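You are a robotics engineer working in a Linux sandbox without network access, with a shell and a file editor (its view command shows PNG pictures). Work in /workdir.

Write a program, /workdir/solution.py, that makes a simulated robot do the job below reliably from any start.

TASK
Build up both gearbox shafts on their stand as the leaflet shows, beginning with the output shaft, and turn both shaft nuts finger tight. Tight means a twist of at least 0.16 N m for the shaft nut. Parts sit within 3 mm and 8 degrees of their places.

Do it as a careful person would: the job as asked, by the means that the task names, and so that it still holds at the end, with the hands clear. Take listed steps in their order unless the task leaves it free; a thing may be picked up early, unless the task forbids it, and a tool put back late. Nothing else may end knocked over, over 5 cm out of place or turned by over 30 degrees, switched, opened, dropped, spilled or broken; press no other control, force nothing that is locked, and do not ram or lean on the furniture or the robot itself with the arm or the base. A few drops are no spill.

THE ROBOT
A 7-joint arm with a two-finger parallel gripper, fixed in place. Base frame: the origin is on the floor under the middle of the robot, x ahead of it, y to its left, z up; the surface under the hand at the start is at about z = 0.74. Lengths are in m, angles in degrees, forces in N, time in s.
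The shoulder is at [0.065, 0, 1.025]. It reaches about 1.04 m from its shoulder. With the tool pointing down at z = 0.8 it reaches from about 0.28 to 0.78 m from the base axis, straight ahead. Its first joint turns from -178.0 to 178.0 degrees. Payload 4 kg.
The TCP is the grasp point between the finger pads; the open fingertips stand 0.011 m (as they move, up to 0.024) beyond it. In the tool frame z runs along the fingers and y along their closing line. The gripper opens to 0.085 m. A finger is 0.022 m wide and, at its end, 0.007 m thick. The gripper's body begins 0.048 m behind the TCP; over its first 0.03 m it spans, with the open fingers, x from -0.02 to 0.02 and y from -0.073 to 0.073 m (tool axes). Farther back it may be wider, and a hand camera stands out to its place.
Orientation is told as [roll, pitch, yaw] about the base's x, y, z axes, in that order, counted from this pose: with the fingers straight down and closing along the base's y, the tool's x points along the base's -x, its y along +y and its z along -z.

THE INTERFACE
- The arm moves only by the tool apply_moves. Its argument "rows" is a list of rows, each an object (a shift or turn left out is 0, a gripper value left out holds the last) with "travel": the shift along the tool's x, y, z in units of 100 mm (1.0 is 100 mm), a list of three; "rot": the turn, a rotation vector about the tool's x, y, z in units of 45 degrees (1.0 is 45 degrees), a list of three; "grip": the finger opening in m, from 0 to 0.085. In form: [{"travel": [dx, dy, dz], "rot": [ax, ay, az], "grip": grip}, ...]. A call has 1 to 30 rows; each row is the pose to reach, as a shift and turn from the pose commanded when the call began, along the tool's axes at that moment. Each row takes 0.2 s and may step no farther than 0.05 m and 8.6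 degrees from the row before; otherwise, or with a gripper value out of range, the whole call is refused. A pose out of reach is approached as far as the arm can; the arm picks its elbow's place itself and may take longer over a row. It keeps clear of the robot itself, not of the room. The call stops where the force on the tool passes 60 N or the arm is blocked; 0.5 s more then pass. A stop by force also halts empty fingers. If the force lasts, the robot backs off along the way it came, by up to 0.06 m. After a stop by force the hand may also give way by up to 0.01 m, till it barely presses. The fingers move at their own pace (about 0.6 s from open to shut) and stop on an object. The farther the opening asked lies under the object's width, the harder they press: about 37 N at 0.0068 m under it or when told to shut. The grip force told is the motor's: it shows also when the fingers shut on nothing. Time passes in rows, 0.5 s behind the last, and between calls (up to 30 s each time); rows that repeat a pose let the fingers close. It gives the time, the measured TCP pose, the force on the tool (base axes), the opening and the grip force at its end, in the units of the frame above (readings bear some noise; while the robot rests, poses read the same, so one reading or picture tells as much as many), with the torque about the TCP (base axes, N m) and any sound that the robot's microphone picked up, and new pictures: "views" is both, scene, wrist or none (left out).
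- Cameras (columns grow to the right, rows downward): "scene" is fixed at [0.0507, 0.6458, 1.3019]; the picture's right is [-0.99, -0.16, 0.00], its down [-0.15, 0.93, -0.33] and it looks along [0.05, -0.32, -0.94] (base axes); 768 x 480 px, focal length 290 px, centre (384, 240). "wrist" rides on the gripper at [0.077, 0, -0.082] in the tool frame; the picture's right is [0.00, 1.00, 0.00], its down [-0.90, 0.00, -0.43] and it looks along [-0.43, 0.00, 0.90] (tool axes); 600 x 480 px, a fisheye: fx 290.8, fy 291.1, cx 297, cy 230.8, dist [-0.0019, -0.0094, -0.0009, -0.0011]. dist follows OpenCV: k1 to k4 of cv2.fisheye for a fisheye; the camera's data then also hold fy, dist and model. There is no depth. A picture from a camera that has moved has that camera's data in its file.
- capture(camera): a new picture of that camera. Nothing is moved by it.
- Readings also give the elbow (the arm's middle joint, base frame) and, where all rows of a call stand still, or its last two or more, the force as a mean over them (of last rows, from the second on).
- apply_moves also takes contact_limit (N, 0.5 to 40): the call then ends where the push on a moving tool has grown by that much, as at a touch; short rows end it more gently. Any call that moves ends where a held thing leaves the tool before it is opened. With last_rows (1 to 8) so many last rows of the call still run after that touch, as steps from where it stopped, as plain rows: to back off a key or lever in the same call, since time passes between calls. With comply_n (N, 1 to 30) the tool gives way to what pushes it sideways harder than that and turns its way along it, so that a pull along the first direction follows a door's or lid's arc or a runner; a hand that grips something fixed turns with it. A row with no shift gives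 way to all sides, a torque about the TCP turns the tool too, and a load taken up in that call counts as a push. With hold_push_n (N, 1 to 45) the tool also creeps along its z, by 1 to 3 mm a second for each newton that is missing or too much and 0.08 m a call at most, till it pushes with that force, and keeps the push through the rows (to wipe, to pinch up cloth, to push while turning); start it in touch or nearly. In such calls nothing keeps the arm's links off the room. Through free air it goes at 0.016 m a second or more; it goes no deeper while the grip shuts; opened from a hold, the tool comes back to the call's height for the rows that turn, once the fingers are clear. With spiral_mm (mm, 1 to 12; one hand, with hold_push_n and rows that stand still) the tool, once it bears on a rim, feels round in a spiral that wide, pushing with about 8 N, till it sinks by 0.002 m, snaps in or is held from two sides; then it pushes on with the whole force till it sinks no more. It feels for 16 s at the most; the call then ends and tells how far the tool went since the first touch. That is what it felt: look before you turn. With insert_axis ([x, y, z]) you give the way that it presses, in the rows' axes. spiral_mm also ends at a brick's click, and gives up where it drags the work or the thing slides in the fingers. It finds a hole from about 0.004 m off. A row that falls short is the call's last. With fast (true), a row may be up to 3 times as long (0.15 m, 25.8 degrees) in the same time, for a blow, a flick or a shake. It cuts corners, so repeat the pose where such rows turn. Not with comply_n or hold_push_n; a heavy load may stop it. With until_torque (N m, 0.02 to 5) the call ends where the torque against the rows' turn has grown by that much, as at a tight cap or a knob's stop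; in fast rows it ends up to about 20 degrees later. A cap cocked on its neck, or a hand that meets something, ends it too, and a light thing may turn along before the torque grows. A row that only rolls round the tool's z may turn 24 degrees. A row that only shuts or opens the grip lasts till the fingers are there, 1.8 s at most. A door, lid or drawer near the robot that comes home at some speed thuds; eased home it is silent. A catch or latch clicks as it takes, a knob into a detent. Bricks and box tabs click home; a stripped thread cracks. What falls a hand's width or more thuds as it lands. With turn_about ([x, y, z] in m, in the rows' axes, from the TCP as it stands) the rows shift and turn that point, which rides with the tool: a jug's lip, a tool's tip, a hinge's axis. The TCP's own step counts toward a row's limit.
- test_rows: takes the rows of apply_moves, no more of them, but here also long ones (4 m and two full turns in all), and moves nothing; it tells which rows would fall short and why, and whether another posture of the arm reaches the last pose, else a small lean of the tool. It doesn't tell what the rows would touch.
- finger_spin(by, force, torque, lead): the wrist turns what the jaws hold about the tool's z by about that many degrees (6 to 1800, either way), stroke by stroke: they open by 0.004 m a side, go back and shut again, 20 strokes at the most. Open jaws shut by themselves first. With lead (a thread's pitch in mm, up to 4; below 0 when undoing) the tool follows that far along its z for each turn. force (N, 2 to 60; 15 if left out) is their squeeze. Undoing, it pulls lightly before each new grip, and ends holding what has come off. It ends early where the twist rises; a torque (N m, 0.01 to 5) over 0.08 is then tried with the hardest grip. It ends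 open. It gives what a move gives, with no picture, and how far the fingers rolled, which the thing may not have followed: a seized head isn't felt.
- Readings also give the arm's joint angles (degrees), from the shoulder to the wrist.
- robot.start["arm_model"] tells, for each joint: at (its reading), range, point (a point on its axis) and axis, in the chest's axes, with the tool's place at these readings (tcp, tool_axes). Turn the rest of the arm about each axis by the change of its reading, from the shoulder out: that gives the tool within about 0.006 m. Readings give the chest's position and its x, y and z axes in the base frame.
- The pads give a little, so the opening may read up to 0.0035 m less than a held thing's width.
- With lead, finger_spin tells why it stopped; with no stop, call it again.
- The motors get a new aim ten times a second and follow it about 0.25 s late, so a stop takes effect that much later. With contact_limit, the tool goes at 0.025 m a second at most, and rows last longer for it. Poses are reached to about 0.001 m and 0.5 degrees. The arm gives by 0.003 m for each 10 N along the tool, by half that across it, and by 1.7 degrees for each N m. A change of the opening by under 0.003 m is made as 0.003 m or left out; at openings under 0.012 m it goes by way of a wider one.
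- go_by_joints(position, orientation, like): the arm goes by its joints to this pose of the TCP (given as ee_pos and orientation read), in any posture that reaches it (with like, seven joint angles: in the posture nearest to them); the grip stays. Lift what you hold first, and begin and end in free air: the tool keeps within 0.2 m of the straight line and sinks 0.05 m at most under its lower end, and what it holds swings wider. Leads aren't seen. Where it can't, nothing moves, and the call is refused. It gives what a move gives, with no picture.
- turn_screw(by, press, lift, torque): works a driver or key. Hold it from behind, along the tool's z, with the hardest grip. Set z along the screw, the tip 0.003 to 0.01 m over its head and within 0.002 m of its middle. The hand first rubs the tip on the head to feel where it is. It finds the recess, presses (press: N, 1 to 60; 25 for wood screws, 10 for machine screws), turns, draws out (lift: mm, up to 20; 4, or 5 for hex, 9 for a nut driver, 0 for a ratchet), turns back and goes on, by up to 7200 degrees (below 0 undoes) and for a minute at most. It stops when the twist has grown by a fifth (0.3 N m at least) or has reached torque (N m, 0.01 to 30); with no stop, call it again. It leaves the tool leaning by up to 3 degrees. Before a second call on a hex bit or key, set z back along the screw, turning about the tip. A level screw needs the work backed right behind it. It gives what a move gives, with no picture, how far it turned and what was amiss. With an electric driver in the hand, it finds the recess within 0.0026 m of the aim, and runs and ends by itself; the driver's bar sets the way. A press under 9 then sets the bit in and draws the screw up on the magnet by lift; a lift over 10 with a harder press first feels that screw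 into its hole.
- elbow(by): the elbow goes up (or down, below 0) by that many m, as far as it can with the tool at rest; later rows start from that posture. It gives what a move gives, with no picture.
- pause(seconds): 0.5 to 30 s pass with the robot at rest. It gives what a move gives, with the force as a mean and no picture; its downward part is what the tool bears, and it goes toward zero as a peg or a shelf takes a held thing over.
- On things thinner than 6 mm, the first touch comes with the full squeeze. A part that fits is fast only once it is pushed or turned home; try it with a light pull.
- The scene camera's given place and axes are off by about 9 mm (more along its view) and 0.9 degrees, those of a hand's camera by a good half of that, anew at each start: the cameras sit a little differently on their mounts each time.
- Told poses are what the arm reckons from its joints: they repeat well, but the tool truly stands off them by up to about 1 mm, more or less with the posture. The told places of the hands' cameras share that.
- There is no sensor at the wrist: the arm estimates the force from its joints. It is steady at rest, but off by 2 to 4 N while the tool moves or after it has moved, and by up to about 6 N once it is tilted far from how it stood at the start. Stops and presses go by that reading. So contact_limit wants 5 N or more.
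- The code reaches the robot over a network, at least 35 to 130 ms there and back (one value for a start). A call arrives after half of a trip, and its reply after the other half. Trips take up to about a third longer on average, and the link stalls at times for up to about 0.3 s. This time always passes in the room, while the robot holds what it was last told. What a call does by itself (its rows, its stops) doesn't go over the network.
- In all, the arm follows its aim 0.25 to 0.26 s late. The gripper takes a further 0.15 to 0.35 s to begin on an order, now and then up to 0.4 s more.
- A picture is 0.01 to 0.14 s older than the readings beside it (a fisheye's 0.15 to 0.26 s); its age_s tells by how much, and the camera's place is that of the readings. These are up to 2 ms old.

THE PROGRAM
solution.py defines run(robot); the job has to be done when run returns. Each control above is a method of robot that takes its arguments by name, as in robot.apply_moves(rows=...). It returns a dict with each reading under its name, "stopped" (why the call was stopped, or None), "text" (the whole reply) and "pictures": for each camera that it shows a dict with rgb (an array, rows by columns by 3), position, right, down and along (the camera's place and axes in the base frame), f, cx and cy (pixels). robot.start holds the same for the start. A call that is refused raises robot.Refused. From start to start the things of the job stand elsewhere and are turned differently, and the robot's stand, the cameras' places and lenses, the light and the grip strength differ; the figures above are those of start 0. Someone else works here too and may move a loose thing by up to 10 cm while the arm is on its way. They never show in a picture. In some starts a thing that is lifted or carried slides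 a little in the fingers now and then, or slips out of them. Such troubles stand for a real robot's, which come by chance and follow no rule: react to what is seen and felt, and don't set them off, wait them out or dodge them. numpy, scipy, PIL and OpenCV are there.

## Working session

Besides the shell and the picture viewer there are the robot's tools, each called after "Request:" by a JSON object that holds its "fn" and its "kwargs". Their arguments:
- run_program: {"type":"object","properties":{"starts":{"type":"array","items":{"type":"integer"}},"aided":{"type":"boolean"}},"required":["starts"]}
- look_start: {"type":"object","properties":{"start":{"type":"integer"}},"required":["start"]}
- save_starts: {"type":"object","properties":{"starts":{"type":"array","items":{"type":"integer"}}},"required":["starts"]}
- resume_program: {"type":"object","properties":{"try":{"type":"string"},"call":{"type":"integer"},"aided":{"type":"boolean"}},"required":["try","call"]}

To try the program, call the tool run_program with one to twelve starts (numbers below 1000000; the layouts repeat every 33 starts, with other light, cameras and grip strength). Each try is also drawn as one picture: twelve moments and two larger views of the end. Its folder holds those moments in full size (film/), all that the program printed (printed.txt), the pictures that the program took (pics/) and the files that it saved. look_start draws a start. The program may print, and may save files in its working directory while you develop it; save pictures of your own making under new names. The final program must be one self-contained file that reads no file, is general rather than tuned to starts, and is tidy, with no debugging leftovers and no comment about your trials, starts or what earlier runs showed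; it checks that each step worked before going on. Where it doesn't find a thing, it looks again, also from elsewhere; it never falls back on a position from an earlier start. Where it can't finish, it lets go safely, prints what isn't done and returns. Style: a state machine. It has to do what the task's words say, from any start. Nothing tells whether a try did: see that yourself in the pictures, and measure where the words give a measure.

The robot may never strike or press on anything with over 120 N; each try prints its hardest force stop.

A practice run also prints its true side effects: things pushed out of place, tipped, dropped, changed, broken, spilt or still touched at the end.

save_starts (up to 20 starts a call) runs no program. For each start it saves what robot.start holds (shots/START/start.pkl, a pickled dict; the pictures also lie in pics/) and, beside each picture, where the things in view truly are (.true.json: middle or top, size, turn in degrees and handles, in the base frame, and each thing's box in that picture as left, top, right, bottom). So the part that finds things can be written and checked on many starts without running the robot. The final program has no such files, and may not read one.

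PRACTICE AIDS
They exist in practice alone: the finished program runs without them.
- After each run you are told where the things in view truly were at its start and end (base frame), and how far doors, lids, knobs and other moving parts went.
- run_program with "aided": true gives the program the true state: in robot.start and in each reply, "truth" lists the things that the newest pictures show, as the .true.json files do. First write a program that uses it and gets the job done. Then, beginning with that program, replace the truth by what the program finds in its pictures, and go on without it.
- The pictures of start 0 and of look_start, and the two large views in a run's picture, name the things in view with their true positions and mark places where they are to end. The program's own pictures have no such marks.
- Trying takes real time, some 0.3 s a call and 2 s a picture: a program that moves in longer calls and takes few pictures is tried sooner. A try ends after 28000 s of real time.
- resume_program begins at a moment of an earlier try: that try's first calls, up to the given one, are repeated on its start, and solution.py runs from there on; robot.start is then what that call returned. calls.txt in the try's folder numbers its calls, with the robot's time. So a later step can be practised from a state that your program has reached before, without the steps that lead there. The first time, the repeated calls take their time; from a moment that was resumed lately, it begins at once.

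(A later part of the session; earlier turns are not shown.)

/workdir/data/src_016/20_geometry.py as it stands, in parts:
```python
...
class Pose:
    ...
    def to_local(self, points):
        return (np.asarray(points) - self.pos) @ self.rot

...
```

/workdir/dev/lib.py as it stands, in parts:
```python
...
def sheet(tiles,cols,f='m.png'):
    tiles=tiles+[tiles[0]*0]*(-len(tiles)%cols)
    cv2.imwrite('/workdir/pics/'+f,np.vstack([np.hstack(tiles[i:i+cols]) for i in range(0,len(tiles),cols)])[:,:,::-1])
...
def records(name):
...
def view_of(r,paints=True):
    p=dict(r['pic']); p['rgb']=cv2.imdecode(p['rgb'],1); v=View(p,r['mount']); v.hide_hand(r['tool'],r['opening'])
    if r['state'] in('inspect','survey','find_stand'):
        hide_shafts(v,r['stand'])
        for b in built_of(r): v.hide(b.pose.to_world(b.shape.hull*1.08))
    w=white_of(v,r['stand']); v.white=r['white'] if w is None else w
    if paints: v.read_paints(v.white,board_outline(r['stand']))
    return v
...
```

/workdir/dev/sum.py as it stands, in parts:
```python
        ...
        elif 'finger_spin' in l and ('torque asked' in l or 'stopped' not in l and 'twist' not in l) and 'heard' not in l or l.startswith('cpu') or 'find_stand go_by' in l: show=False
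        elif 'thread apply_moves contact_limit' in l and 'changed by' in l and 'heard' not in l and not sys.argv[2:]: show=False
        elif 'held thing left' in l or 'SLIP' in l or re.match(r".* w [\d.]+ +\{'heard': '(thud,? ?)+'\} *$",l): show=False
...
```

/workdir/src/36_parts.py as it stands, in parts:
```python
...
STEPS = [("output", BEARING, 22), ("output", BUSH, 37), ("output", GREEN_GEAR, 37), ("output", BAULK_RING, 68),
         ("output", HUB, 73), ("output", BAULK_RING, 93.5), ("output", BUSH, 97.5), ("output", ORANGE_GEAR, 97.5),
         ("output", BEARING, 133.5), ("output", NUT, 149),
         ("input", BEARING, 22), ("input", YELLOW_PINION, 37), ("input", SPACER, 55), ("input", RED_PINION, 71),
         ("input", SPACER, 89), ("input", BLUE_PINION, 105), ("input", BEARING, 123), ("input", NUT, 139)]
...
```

```bash
cd /workdir; N=13 python dev/sum.py 018 | cut -c1-170; grep -n "^12\|SLIP" data/runs/018_start58.log | cut -c1-200; grep -h -A2 "SLIP" data/runs/01[128]_*.log | grep -v "^--" | grep "SLIP\|recover" | grep -v "carry .*-> recover" | sed 's/ F .*SLIP.*//; s/apply_moves//' | tr -s ' ' | paste - - | cut -c1-150
```

```text
== 018_start47 t 946 j3 45 drops 0 surveys 1 touches 0 cpu 67.3
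12 pick spacer t593 dw 18.2 -> inspect
12 inspect spacer t601 -> inspect
== 018_start48 t 936 j3 49 drops 0 surveys 0 touches 1 cpu 65.8
 4 pick synchr t210 dw 18.1 -> inspect
 4 inspect synchr t215 -> inspect
12 inspect spacer t617 [0.7098 0.2087 0.753 ] tilt 26 s9.1 c2.80 e0.32 skew 25 lean 7 roll -37 grip 9.6 -> pick
12 aim spacer t632 moved 4.9 0 fit [ 4.4 -0. -2.2] c2.15 e0.38 true [2.6 0.2 0.7] tilt 13 -> carry
12 aim spacer t634 moved 0.2 0 fit [-0.1 0.1 -0.1] c2.05 e0.35 true [-1.4 0.7 2.6] tilt 13 -> thread
== 018_start49 t 1132 j3 56 drops 3 surveys 3 touches 2 cpu 94.1
12 pick spacer t661 dw 18.8 -> inspect
12 inspect spacer t667 -> inspect
 * thread  hold_push_n,spiral_mm,insert_axis t 891.1 z 0.8651 F [5.6, 2.5, 8.9] w 0.0328 {'the tool went since the first touch': [-0.0005, -0.0001, -0.0002]} 
 * inspect  t 901.5 z 0.8509 F [0.5, -0.6, 0.9] w 0.0853 {'out of reach, approached as far as the arm can': 'row 7 (row 7: joint 7 at its end (1 is at the shoulder); shor
 * inspect go_by_joints t 915.5 z 1.0792 F [0.2, 0.1, -0.4] w 0.0853 
== 018_start50 t 923 j3 37 drops 0 surveys 0 touches 0 cpu 62.7
 0 inspect ball b t67 -> inspect
== 018_start51 t 1139 j3 63 drops 4 surveys 4 touches 0 cpu 108.
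 1 survey needle t137 missing 1 -> choose
 4 survey synchr t298 missing 1 -> choose
 7 pick orange t429 dw 1.1 -> carry
 * pick  contact_limit t 459.5 z 0.782 F [0.1, -0.6, 4.7] w 0.0704 row 13: changed by was asked; the commanded pose {'row 13': "touch; the commanded pose now lies on the 
 8 pick ball b t462 dw 18.4 -> inspect
 8 inspect ball b t467 -> inspect
17 pick shaft t998 dw 4.3 -> carry
== 018_start52 t 952 j3 49 drops 0 surveys 1 touches 1 cpu 68.2
 1 pick needle t112 dw 17.8 -> inspect
 1 inspect needle t118 -> inspect
 9 pick shaft t398 dw 4.4 -> carry
== 018_start53 t 1015 j3 48 drops 2 surveys 2 touches 1 cpu 90.1
 2 inspect green t186 -> inspect
== 018_start54 t 898 j3 58 drops 0 surveys 0 touches 2 cpu 60.9
 * pick  t 144.1 z 0.7991 F [1.5, -0.9, -5.7] w 0.0507 row 5: the arm was blocked; the commanded pose is {'row 5': 'the arm was blocked; the commanded pose is now the mea
 2 aim green t149 moved 1.1 0 fit [ 0.7 -0.1 0.9] c1.87 e0.39 true [ 0.1 -0.3 1. ] tilt 5 -> thread
== 018_start55 t 951 j3 55 drops 0 surveys 1 touches 1 cpu 80.3
 0 inspect ball b t68 -> survey
== 018_start56 t 988 j3 50 drops 0 surveys 2 touches 0 cpu 77.2
 0 aim ball b t80 moved 2.7 0 fit [-0.7 0.7 2.5] c1.82 e0.53 true [-0.4 0.1 2.9] tilt 1 -> thread
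 7 pick orange t348 dw 1.1 -> carry
 7 aim orange t354 moved 3.4 0 fit [-1. 0.5 3.2] c1.73 e0.62 true [-0.7 -0.6 2.5] tilt 1 -> thread
12 pick spacer t667 dw 18.1 -> inspect
12 inspect spacer t673 -> inspect
== 018_start57 t 922 j3 38 drops 0 surveys 0 touches 0 cpu 64.6
 7 aim orange t321 moved 2.9 0 fit [ 2.1 -0.1 -2. ] c1.93 e0.66 true [ 1. -0.1 -2.2] tilt 0 -> thread
== 018_start58 t 888 j3 68 drops 1 surveys 6 touches 2 cpu 92.1
 7 aim orange t314 moved 1.2 5 fit [-0.8 0.8 0.4] c1.77 e0.67 true [-0.9 0.2 1.3] tilt 6 -> carry
 * thread  hold_push_n,spiral_mm,insert_axis t 569.7 z 0.8546 F [-5.2, 3.9, 7.9] w 0.0503 {'the tool went since the first touch': [0.0001, -0.0005, 0.0002]} 
14 survey spacer t715 missing 1 -> choose
14 inspect spacer t764 -> survey
14 survey spacer t789 missing 1 -> choose
14 survey spacer t825 missing 1 -> choose
14 survey spacer t853 missing 1 -> choose
14 survey spacer t888 missing 1 -> choose
95:12 inspect    spacer t616 j3 -22 [0.6843 0.3574 0.76  ] tilt 0 s15.7 c2.43 e0.62 skew 8 lean 8 roll 9 grip 13.3 -> pick
96:12 pick       spacer t626 j3 -9 dw -1.2 -> carry
97:12 carry      spacer t628 j3 -12  -> aim
98:12 aim        spacer t630 j3 -12 moved 0.7 0 fit [-0.1  0.7 -0.1] c1.91 e0.75 true [-0.2  0.7  0.2] tilt 0 -> thread
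99:12 thread     spacer t635 j3 -12  -> release
100:12 release    spacer t638 j3 -12  -> check_seat
101:12 check_seat spacer t640 j3 -11  off [ 0.  -0.2  1. ] tilt 0 c2.56 e0.67 true [-0.8 -0.5 -0. ] 0 -> next_step
110:   * pick apply_moves  t 689.2 z 0.8192 F [-0.2, -0.3, -1.4] w 0.0245 stopped in row 5: SLIP {'stopped in row 5': 'the held thing left the tool; the commanded pose is now the measured one'} 
 * pick t 354.8 z 0.8241	 * carry t 687.3 z 0.8285
 * carry t 775.0 z 0.8267	 * pick t 110.5 z 0.8135
 * pick t 272.8 z 0.8276	 * pick t 740.8 z 0.8275
 * carry t 917.3 z 0.8237	 * thread contact_limit t 572.6 z 0.8944
 * carry t 241.5 z 0.8237	 * pick t 689.2 z 0.8192
```

```bash
cd /workdir && sed -n '108,130p' data/runs/018_start58.log | cut -c1-200; grep -h -B1 " recover " data/runs/01[128]_*.log | grep -v '\*\|^--' | grep "recover .* at" | cut -c1-100; grep -B8 -A12 "t 891.1" data/runs/018_start49.log | cut -c1-330; cat > dev/f5.py <<'E'
exec(open('dev/lib.py').read())
R=[r for r in records(sys.argv[1]) if r['step']==int(sys.argv[2])]
for r in R[:int(sys.argv[3])]:
    print(r['state'],r['t'],[(r['stand'].to_local(t['centre']).round(3),t['tilt']) for t in r['truth'] if t['name']==STEPS[r['step']][1].name])
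E
python dev/f5.py 018_start58 14 24 | cut -c1-150
```

```text
13 check_seat red ri t673 j3 -9  off [ 0.  -0.1  0.1] tilt 0 c2.62 e0.68 true [-0.8  0.5 -0.1] 0 -> next_step
14 inspect    spacer t680 j3 -10 [0.5564 0.0452 0.7556] tilt 29 s18.2 c2.84 e0.66 skew 0 lean 29 roll 38 grip 14.4 -> pick
   * pick apply_moves  t 689.2 z 0.8192 F [-0.2, -0.3, -1.4] w 0.0245 stopped in row 5: SLIP {'stopped in row 5': 'the held thing left the tool; the commanded pose is now the measured one'} 
14 pick       spacer t689 j3 -34 dw -9.3 -> carry
14 carry      spacer t689 j3 -34  -> recover
   * recover apply_moves  t 690.5 z 0.8191 F [-0.2, -0.2, -1.3] w 0.0483  {'heard': 'thud, thud'} 
14 recover    spacer t693 j3 -34 at [ 0.2777 -0.2223  0.0671] -> survey
14 survey     spacer t715 j3 -14 missing 1 -> choose
14 survey     spacer t748 j3 -21 missing 0 -> choose
14 inspect    spacer t764 j3 11  -> survey
14 survey     spacer t789 j3 -45 missing 1 -> choose
14 survey     spacer t825 j3 -16 missing 1 -> choose
14 survey     spacer t853 j3 -31 missing 1 -> choose
14 survey     spacer t888 j3 -53 missing 1 -> choose
cpu 92.198244456
12 recover    spacer t613 j3 -12 at [ 0.0851 -0.0776  0.1732] -> survey
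15 recover    blue r t759 j3 -25 at [ 0.1743 -0.0996  0.1741] -> survey
14 recover    spacer t647 j3 1 at [ 0.2625 -0.129   0.1652] -> survey
15 recover    blue r t728 j3 -18 at [0.1037 0.1172 0.1634] -> survey
 0 recover    ball b t77 j3 -7 at [-0.1053  0.128   0.1646] -> survey
 9 recover    shaft  t424 j3 -13 at [ 0.1156 -0.1134  0.0711] -> survey
12 recover    spacer t703 j3 -0 at [ 0.2509 -0.0102  0.0702] -> survey
 6 recover    needle t284 j3 -26 at [-0.3029  0.0711  0.0796] -> survey
11 recover    yellow t590 j3 -27 at [ 0.3512 -0.0021  0.0703] -> survey
12 recover    spacer t672 j3 -21 at [ 0.1843 -0.1274  0.0709] -> survey
15 recover    blue r t816 j3 -25 at [ 0.233  -0.0463  0.1723] -> survey
16 recover    ball b t898 j3 -22 at [0.1644 0.0199 0.1864] -> survey
 8 recover    ball b t359 j3 -13 at [-0.0449 -0.1316  0.0721] -> survey
12 recover    spacer t692 j3 -2 at [0.2509 0.0398 0.0764] -> survey
13 recover    red ri t779 j3 -10 at [0.2922 0.0417 0.0746] -> survey
 1 recover    needle t115 j3 6 at [-0.295   0.1404  0.0616] -> survey
 4 recover    synchr t277 j3 -41 at [-0.2253 -0.0168  0.0757] -> survey
12 recover    spacer t745 j3 -3 at [0.2268 0.0373 0.0756] -> survey
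16 recover    ball b t922 j3 -20 at [-0.2168  0.0118  0.0716] -> survey
 2 recover    green  t145 j3 -16 at [-0.0879 -0.1771  0.0934] -> survey
 3 recover    baulk  t246 j3 -26 at [-0.2403 -0.1236  0.0719] -> survey
14 recover    spacer t693 j3 -34 at [ 0.2777 -0.2223  0.0671] -> survey
13 thread     red ri t836 j3 -18  -> release
13 release    red ri t840 j3 -20  -> check_seat
13 check_seat red ri t842 j3 -18  off [ 0.2 -0.2  0.1] tilt 0 c2.70 e0.61 true [ 0.1 -0.6 -0.1] 0 -> next_step
14 inspect    spacer t849 j3 -15 [0.8039 0.2092 0.7568] tilt 36 s15.7 c2.81 e0.53 skew 45 lean 22 roll 3 grip 14.9 -> pick
14 pick       spacer t859 j3 -3 dw -1.0 -> carry
14 carry      spacer t863 j3 51  -> aim
14 aim        spacer t864 j3 51 moved 2.5 0 fit [-2.3  0.2  1. ] c1.76 e0.50 true [-1.1 -0.1 -0.1] tilt 4 -> thread
   * thread apply_moves contact_limit t 869.1 z 0.8899 F [2.9, 1.6, -4.8] w 0.0328 stopped in row 11: changed by was asked; the commanded pose  {'stopped in row 11': "the force on the tool changed by as much as was asked; the commanded pose now lies on the row's line, as far along as the tool got"} 
   * thread apply_moves hold_push_n,spiral_mm,insert_axis t 891.1 z 0.8651 F [5.6, 2.5, 8.9] w 0.0328  {'the tool went since the first touch': [-0.0005, -0.0001, -0.0002]} 
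14 thread     spacer t892 j3 32  -> release
14 release    spacer t895 j3 30  -> check_seat
14 check_seat spacer t899 j3 56  off [-0.  -0.1  0.6] tilt 0 c2.64 e0.54 true [ 0.1 -0.6  0. ] 0 -> next_step
   * inspect apply_moves  t 901.5 z 0.8509 F [0.5, -0.6, 0.9] w 0.0853  {'out of reach, approached as far as the arm can': 'row 7 (row 7: joint 7 at its end (1 is at the shoulder); short by 0.004 m and 2.0 degrees)'} [47.3, 75.5, 85.9, 43.0, 103.1, -98.1, -175.5]
   * inspect go_by_joints  t 915.5 z 1.0792 F [0.2, 0.1, -0.4] w 0.0853   
15 inspect    blue r t922 j3 6 [0.7228 0.2584 0.7615] tilt 0 s38.8 c2.44 e0.60 skew 0 lean 0 roll 6 grip 16.2 -> pick
15 pick       blue r t932 j3 3 dw -1.0 -> carry
15 carry      blue r t934 j3 3  -> aim
15 aim        blue r t935 j3 3 moved 0.6 0 fit [-0.3 -0.3 -0.5] c1.93 e0.60 true [ 0.1 -1.  -0.6] tilt 0 -> thread
15 thread     blue r t940 j3 3  -> release
15 release    blue r t942 j3 3  -> check_seat
15 check_seat blue r t945 j3 3  off [ 0.1 -0.4  0.3] tilt 0 c2.80 e0.57 true [ 0.1 -0.6 -0.1] 0 -> next_step
inspect 677.3 [(array([ 0.277, -0.202,  0.003]), 28), (array([ 0.067, -0.   ,  0.063]), 0)]
inspect 680.1 [(array([ 0.277, -0.202,  0.003]), 28), (array([ 0.067, -0.   ,  0.063]), 0)]
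survey 698.1 [(array([ 1.242, -0.045, -0.735]), 90), (array([ 0.067, -0.   ,  0.063]), 0)]
survey 700.7 [(array([ 1.242, -0.045, -0.735]), 90), (array([ 0.067, -0.   ,  0.063]), 0)]
survey 704.0 [(array([ 1.242, -0.045, -0.735]), 90), (array([ 0.067, -0.   ,  0.063]), 0)]
survey 707.2 [(array([ 1.242, -0.045, -0.735]), 90), (array([ 0.067, -0.   ,  0.063]), 0)]
survey 710.6 [(array([ 1.242, -0.045, -0.735]), 90), (array([ 0.067, -0.   ,  0.063]), 0)]
survey 714.9 [(array([ 1.242, -0.045, -0.735]), 90), (array([ 0.067, -0.   ,  0.063]), 0)]
survey 722.3 [(array([ 1.242, -0.045, -0.735]), 90), (array([ 0.067, -0.   ,  0.063]), 0)]
survey 725.8 [(array([ 1.242, -0.045, -0.735]), 90), (array([ 0.067, -0.   ,  0.063]), 0)]
survey 728.8 [(array([ 1.242, -0.045, -0.735]), 90), (array([ 0.067, -0.   ,  0.063]), 0)]
survey 732.8 [(array([ 1.242, -0.045, -0.735]), 90), (array([ 0.067, -0.   ,  0.063]), 0)]
survey 736.4 [(array([ 1.242, -0.045, -0.735]), 90), (array([ 0.067, -0.   ,  0.063]), 0)]
survey 740.4 [(array([ 1.242, -0.045, -0.735]), 90), (array([ 0.067, -0.   ,  0.063]), 0)]
survey 744.0 [(array([ 1.242, -0.045, -0.735]), 90), (array([ 0.067, -0.   ,  0.063]), 0)]
survey 748.3 [(array([ 1.242, -0.045, -0.735]), 90), (array([ 0.067, -0.   ,  0.063]), 0)]
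inspect 761.0 [(array([ 1.242, -0.045, -0.735]), 90), (array([ 0.067, -0.   ,  0.063]), 0)]
inspect 763.7 [(array([ 1.242, -0.045, -0.735]), 90), (array([ 0.067, -0.   ,  0.063]), 0)]
survey 771.9 [(array([ 1.242, -0.045, -0.735]), 90), (array([ 0.067, -0.   ,  0.063]), 0)]
survey 774.6 [(array([ 1.242, -0.045, -0.735]), 90), (array([ 0.067, -0.   ,  0.063]), 0)]
survey 778.6 [(array([ 1.242, -0.045, -0.735]), 90), (array([ 0.067, -0.   ,  0.063]), 0)]
survey 782.0 [(array([ 1.242, -0.045, -0.735]), 90), (array([ 0.067, -0.   ,  0.063]), 0)]
survey 785.4 [(array([ 1.242, -0.045, -0.735]), 90), (array([ 0.067, -0.   ,  0.063]), 0)]
survey 788.9 [(array([ 1.242, -0.045, -0.735]), 90), (array([ 0.067, -0.   ,  0.063]), 0)]
```

View /workdir/runs/018_start58/film.png

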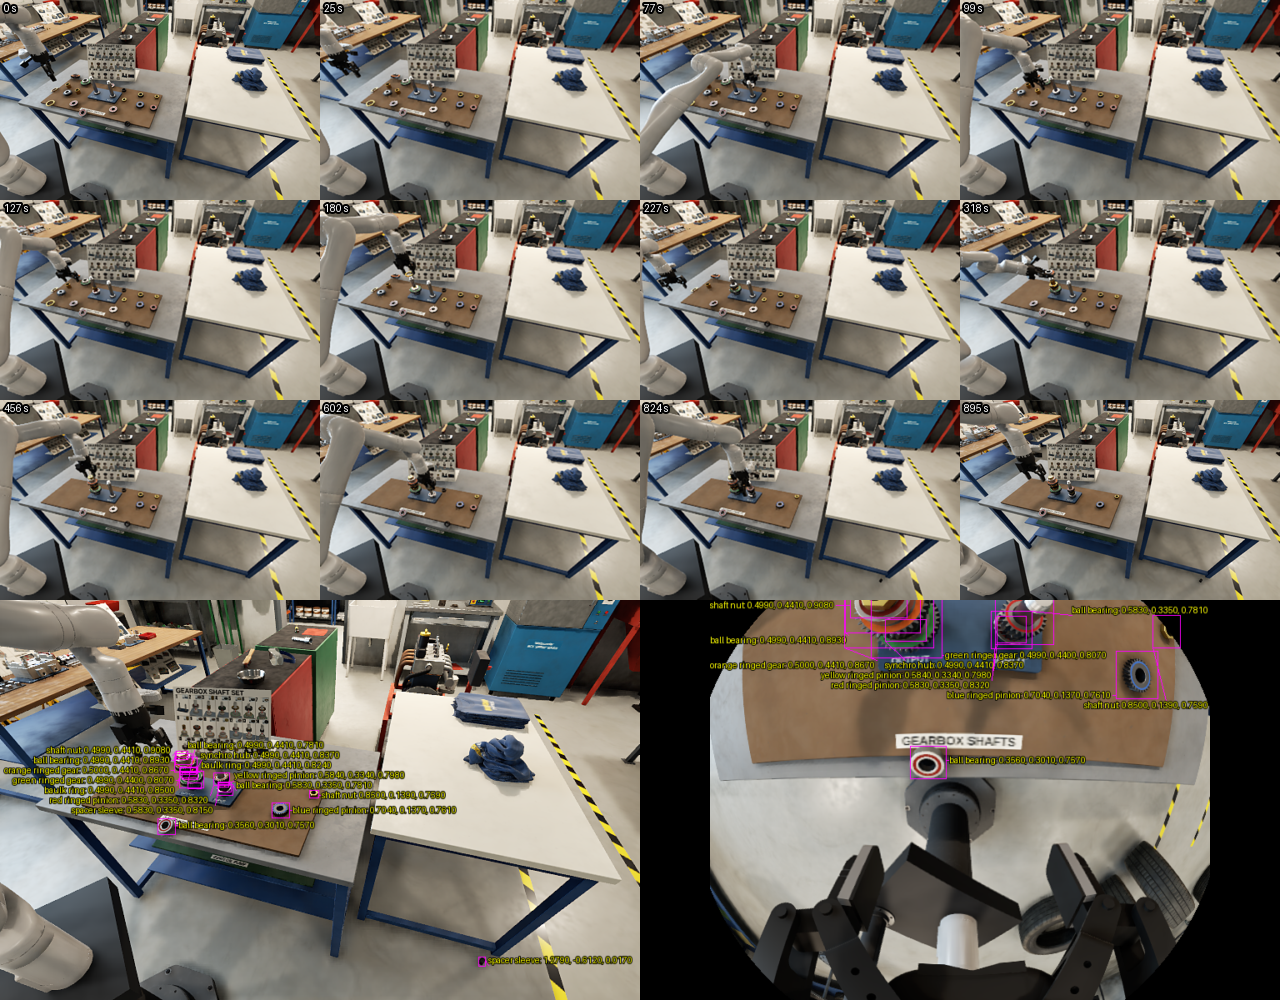

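```bash
cd /workdir && cat dev/a5.py; echo ------; cat dev/a7.py; sed -n 1,40p src/40_stand.py; grep -B3 -A6 "t 144.1" data/runs/018_start54.log | cut -c1-260; grep -B2 -A3 "t 459.5" data/runs/018_start51.log | cut -c1-200; grep -B2 -A6 "t998" data/runs/018_start51.log | cut -c1-200;  grep -B4 -A4 "t 569.7" data/runs/018_start58.log | cut -c1-170
```

```text
exec(open('/workdir/dev/lib.py').read())
out={}
def one(s):
    st,V=load(s); sc=Scene(st)
    P=find_parts(V,st,st.to_world(grid(np.arange(-.55,.55,.003),np.arange(-.26,.26,.003),.013))); sc.note_loose(P); T=truth(s,st)
    bad=[(n,ti) for n,p,ti in T if not any(c.shape.name==n and c.pose.gap_to(p)[0]<.004 and abs(tilt_of(c.pose)-ti)<7 for c in sc.loose)]
    print(s,len(P),len(sc.loose),bad)
    return (st.pos,st.rot,[(c.shape.name,c.pose.pos,c.pose.rot) for c in sc.loose])
from multiprocessing import Pool
cv2.setNumThreads(1)
out=dict(zip(SURVEYS,Pool(2).map(one,SURVEYS)))
pickle.dump(out,open('/workdir/data/found.pkl','wb'))
------
exec(open('/workdir/dev/lib.py').read())
F=pickle.load(open('/workdir/data/found.pkl','rb'))
for s,(p,R,L) in F.items():
    st=Pose(p,R); sc=Scene(st); sc.note_loose([Part(SH[n],Pose(p,R)) for n,p,R in L]); t0=time.time()
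    sc.leaflet_foot=max([.19]+[st.to_local(c.pose.pos)[1]+c.shape.radius+.005 for c in sc.loose])
    cur=sc.home()
    for shaft,sh,seat in STEPS:
        part=[c for c in sc.loose if c.shape is sh][0]; tip=st.to_world(SHAFT_TIPS[shaft]); seat=BOARD_Z+seat/1000; t=time.time(); fit=None; n=0
        for tool,op,held in sc.grasps(part):
            fit=sc.fitting(sh,held,tip,seat,tool); n+=1
            if fit or n>20: break
        tag='%d %-6s %s r%.2f tilt %.0f'%(s,short(sh.name),st.to_local(part.pose.pos)[:2].round(2),np.hypot(*(part.pose.pos-SHOULDER)[:2]),tilt_of(part.pose))
        if not fit: print(tag,'NO PLAN',n)
        else:
            va=sc.vantages(part.pose.pos,[(22,-20),(8,20)],tool,(.17,.22,.28))
            pre=backed_off(tool,BACK_OFF)
            r=[bool(va) and sc.route(cur,va[0],.085),bool(va) and sc.route(va[1],pre,op)]
        sc.loose.remove(part)
        if fit:
            r.append(sc.route(lifted(tool),fit[0],sh.width,held.to_world(sh.hull[::5])))
            if not r[-1]:
                for inward,height in itertools.product((0,.15,.35),(.235,.3)):
                    ends = [blend(end.shifted(UP * max(0, TABLE_Z + height - end.pos[2])), sc.home(roll_of(end) * 0.7), inward) for end in (lifted(tool),fit[0])]
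                    path=path_through([lifted(tool),*ends,fit[0]],.02); print(inward,height,max(posture(p)[0] for p in path),sc.hand_room(path,sh.width),sc.room(np.vstack([(p@held).to_world(sh.hull) for p in path])).min())
            v2=sc.vantages(tip*[1,1,0]+UP*(seat+sh.height),[(36,0)],fit[0],(.17,.21,.25,.3))
            r.append(bool(v2) and sc.route(fit[0],v2[0],.085))
            sk=angle_between(held.axis,-UP)
            if abs(held.to_world(UP*sh.band.mean())[0])>.001 or not all(r): print(tag,held.to_world(UP*sh.band.mean())[0].round(4),held.axis[0].round(2),'skew %.0f lean %.0f roll %.0f>%.0f grip %.1f op %.0f fall %.0f'%(sk,angle_between(tool.axis,-UP),roll_of(tool),roll_of(fit[0]),grip_length(sh,held)*1e3,(op-sh.width)*1e3,((fit[1]@held).pos[2]-sh.height/2-seat)*1e3),[len(x) if x else x for x in r],'%.1fs'%(time.time()-t)); 
            cur=v2[0] if v2 else fit[0]
        sc.built.append(Part(sh,Pose(tip*[1,1,0]+UP*(seat+sh.height/2))))
    print(s,'time',round(time.time()-t0,1))


# ---------------------------------------------------------------- the stand and its board

# The stand's frame: x from the output to the input shaft, y toward the leaflet, z up from the board's top.
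BOARD_Z = TABLE_Z + 0.012
BOARD_MIDDLE, BOARD_HALF = np.array([0.0, -0.03, 0.0]), np.array([0.4185, 0.159])
PLATE_MIDDLE, PLATE_HALF = np.array([0.0, 0.0, 0.0115]), np.array([0.115, 0.06])
SHAFT_TIPS = {"output": np.array([-0.068, 0.0, 0.16]), "input": np.array([0.068, 0.0, 0.149])}
SHAFT_RADIUS, TIP_RADIUS, THREAD_LENGTH = 0.0125, 0.0104, 0.014
COLLAR_RADIUS, COLLAR_TOP = 0.024, 0.017


def beyond(points, middle, half):
    """How far points of the stand's frame lie outside a rectangle (below 0 inside)."""
    return (abs(points - middle)[..., :2] - half).max(-1)


def floor_under(stand, points):
    """The height of the plate, board or table under points."""
    local = stand.to_local(points)
    return (TABLE_Z + (BOARD_Z - TABLE_Z) * (beyond(local, BOARD_MIDDLE, BOARD_HALF) < 0)
            + PLATE_MIDDLE[2] * (beyond(local, PLATE_MIDDLE, PLATE_HALF) < 0))


def grid(xs, ys, z):
    x, y = np.meshgrid(xs, ys)
    return np.stack([x, y, 0 * x + z], -1)


def spot_stand(views):
    """The stand's rough pose, from its blue plate on the brown board; None if they don't show."""
    points = grid(*[np.arange(-1.1, 1.1, 0.01)] * 2, BOARD_Z + 0.005)
    blue, brown, count = np.zeros((3,) + points.shape[:2], np.float32)
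    for view in views:
        colours = view.sample(view.rgb, points)
        seen = view.shows(points) & (colours.max(-1) > 35)
        red, green, azure = np.moveaxis(np.log(colours + 8), -1, 0)
        blue += seen * np.clip((azure - red - 0.3) / 0.2, 0, 1)
        brown += seen * np.clip((red - azure - 0.15) / 0.15, 0, 1) * (abs(green - (red + azure) / 2) < 0.15)
 1 release    needle t122 j3 -17  -> check_seat
 1 check_seat needle t126 j3 -14  off [ 0.2 -0.1 -0.3] tilt 1 c1.42 e0.53 true [ 0.5 -0.7  0. ] 0 -> next_step
 2 inspect    green  t134 j3 -20 [0.1681 0.8332 0.7643] tilt 18 s26.0 c0.99 e0.54 skew 45 lean 27 roll 9 grip 10.0 -> pick
   * pick apply_moves  t 144.1 z 0.7991 F [1.5, -0.9, -5.7] w 0.0507 stopped in row 5: the arm was blocked; the commanded pose is {'stopped in row 5': 'the arm was blocked; the commanded pose is now the measured one'} [76.8, 70.0, -18.0, 38.6, 18.4, 48.6, 2.4]
 2 pick       green  t144 j3 -18 dw -0.3 -> carry
 2 carry      green  t148 j3 -52  -> aim
 2 aim        green  t149 j3 -53 moved 1.1 0 fit [ 0.7 -0.1  0.9] c1.87 e0.39 true [ 0.1 -0.3  1. ] tilt 5 -> thread
 2 thread     green  t155 j3 -33  -> release
 2 release    green  t160 j3 -52  -> check_seat
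 2 check_seat green  t163 j3 -26  off [-0.  -0.1  0.9] tilt 0 c2.14 e0.50 true [-0.5 -0.7  0.2] 0 -> next_step
 7 check_seat orange t445 j3 -24  off [ 0.2  0.2 -0.5] tilt 0 c1.75 e0.64 true [ 1.2  0.4 -0.4] 0 -> next_step
 8 inspect    ball b t452 j3 -12 [0.3348 0.2392 0.7596] tilt 0 s29.2 c2.27 e0.60 skew 0 lean 0 roll -7 grip 13.5 -> pick
   * pick apply_moves contact_limit t 459.5 z 0.782 F [0.1, -0.6, 4.7] w 0.0704 stopped in row 13: changed by was asked; the commanded pose  {'stopped in row 13': "the force on the tool changed by as 
 8 pick       ball b t462 j3 -12 dw 18.4 -> inspect
 8 inspect    ball b t467 j3 -12  -> inspect
 8 inspect    ball b t476 j3 -6 [0.3263 0.3031 0.7595] tilt 0 s37.0 c2.67 e0.64 skew 0 lean 0 roll 15 grip 13.5 -> pick
16 check_seat ball b t981 j3 -26  off [0.1 0.1 0.2] tilt 0 c2.76 e0.62 true [ 0.6 -0.4 -0.5] 0 -> next_step
17 inspect    shaft  t988 j3 -9 [0.7721 0.1809 0.747 ] tilt 0 s14.7 c2.65 e0.67 skew 8 lean 8 roll -45 grip 11.7 -> pick
17 pick       shaft  t998 j3 -4 dw 4.3 -> carry
17 carry      shaft  t1002 j3 -20  -> aim
17 aim        shaft  t1003 j3 -20 moved 0.5 0 fit [-0.4 -0.2 -0.2] c2.23 e0.59 -> thread
17 thread     shaft  t1006 j3 -18  -> release
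17 release    shaft  t1009 j3 -19  -> check_seat
17 check_seat shaft  t1011 j3 -20  off [0.  0.1 6.1] tilt 0 c2.64 e0.64 -> tighten
   * tighten finger_spin torque t 1080.7 z 0.9206 F [-1.3, -1.0, 0.9] w 0.0452  {'fingers rolled': 930.0, 'strokes': 6} 
10 carry      ball b t537 j3 -7  -> aim
10 aim        ball b t538 j3 -7 moved 1.3 0 fit [-0.6  0.7 -0.8] c1.93 e0.59 true [-0.6 -0.  -1.1] tilt 0 -> thread
   * thread apply_moves contact_limit t 541.2 z 0.9062 F [-1.0, 1.3, -0.8] w 0.0503 stopped in row 8: changed by was asked; the commanded pose n {'stopped in row 8': "the
   * thread apply_moves contact_limit t 545.4 z 0.8939 F [-2.4, -2.2, -4.9] w 0.0503 stopped in row 4: changed by was asked; the commanded pose n {'stopped in row 4': "th
   * thread apply_moves hold_push_n,spiral_mm,insert_axis t 569.7 z 0.8546 F [-5.2, 3.9, 7.9] w 0.0503  {'the tool went since the first touch': [0.0001, -0.0005, 0.0002]}
10 thread     ball b t570 j3 -7  -> release
10 release    ball b t574 j3 -7  -> check_seat
10 check_seat ball b t576 j3 -6  off [ 0.1 -0.1  0.2] tilt 0 c2.01 e0.61 true [-0.8 -0.5 -0.5] 0 -> next_step
11 inspect    yellow t582 j3 -2 [0.7618 0.2265 0.7611] tilt 0 s23.9 c2.36 e0.61 skew 8 lean 8 roll 6 grip 15.0 -> pick
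```

```bash
cd /workdir && grep -h "blocked" data/runs/*.log | sed "s/{.*}//" | cut -c1-220 | head -12; grep -l blocked data/runs/*.log; cat > dev/f6.py <<'E'
exec(open('dev/lib.py').read())
R=[r for r in records(sys.argv[1]) if float(sys.argv[2])<=r['t']<=float(sys.argv[3])]
T=[cv2.putText(view_of(r,False).rgb,'%s %d %.0f'%(r['state'],r['step'],r['t']),(5,15),0,.5,(255,255,0)) for r in R[:6]]
sheet(T,min(3,len(T)))
E
python dev/f6.py 018_start54 127 150
```

```text
      apply_moves [] t 128.3 z 0.8006 F [-1.0, 1.5, -4.5] w 0.0508 30.3 stopped in row 4: the arm was blocked; the commanded pose is now the measured one 
   * pick apply_moves  t 144.1 z 0.7991 F [1.5, -0.9, -5.7] w 0.0507 stopped in row 5: the arm was blocked; the commanded pose is  [76.8, 70.0, -18.0, 38.6, 18.4, 48.6, 2.4]
data/runs/011_start21.log
data/runs/018_start54.log
```

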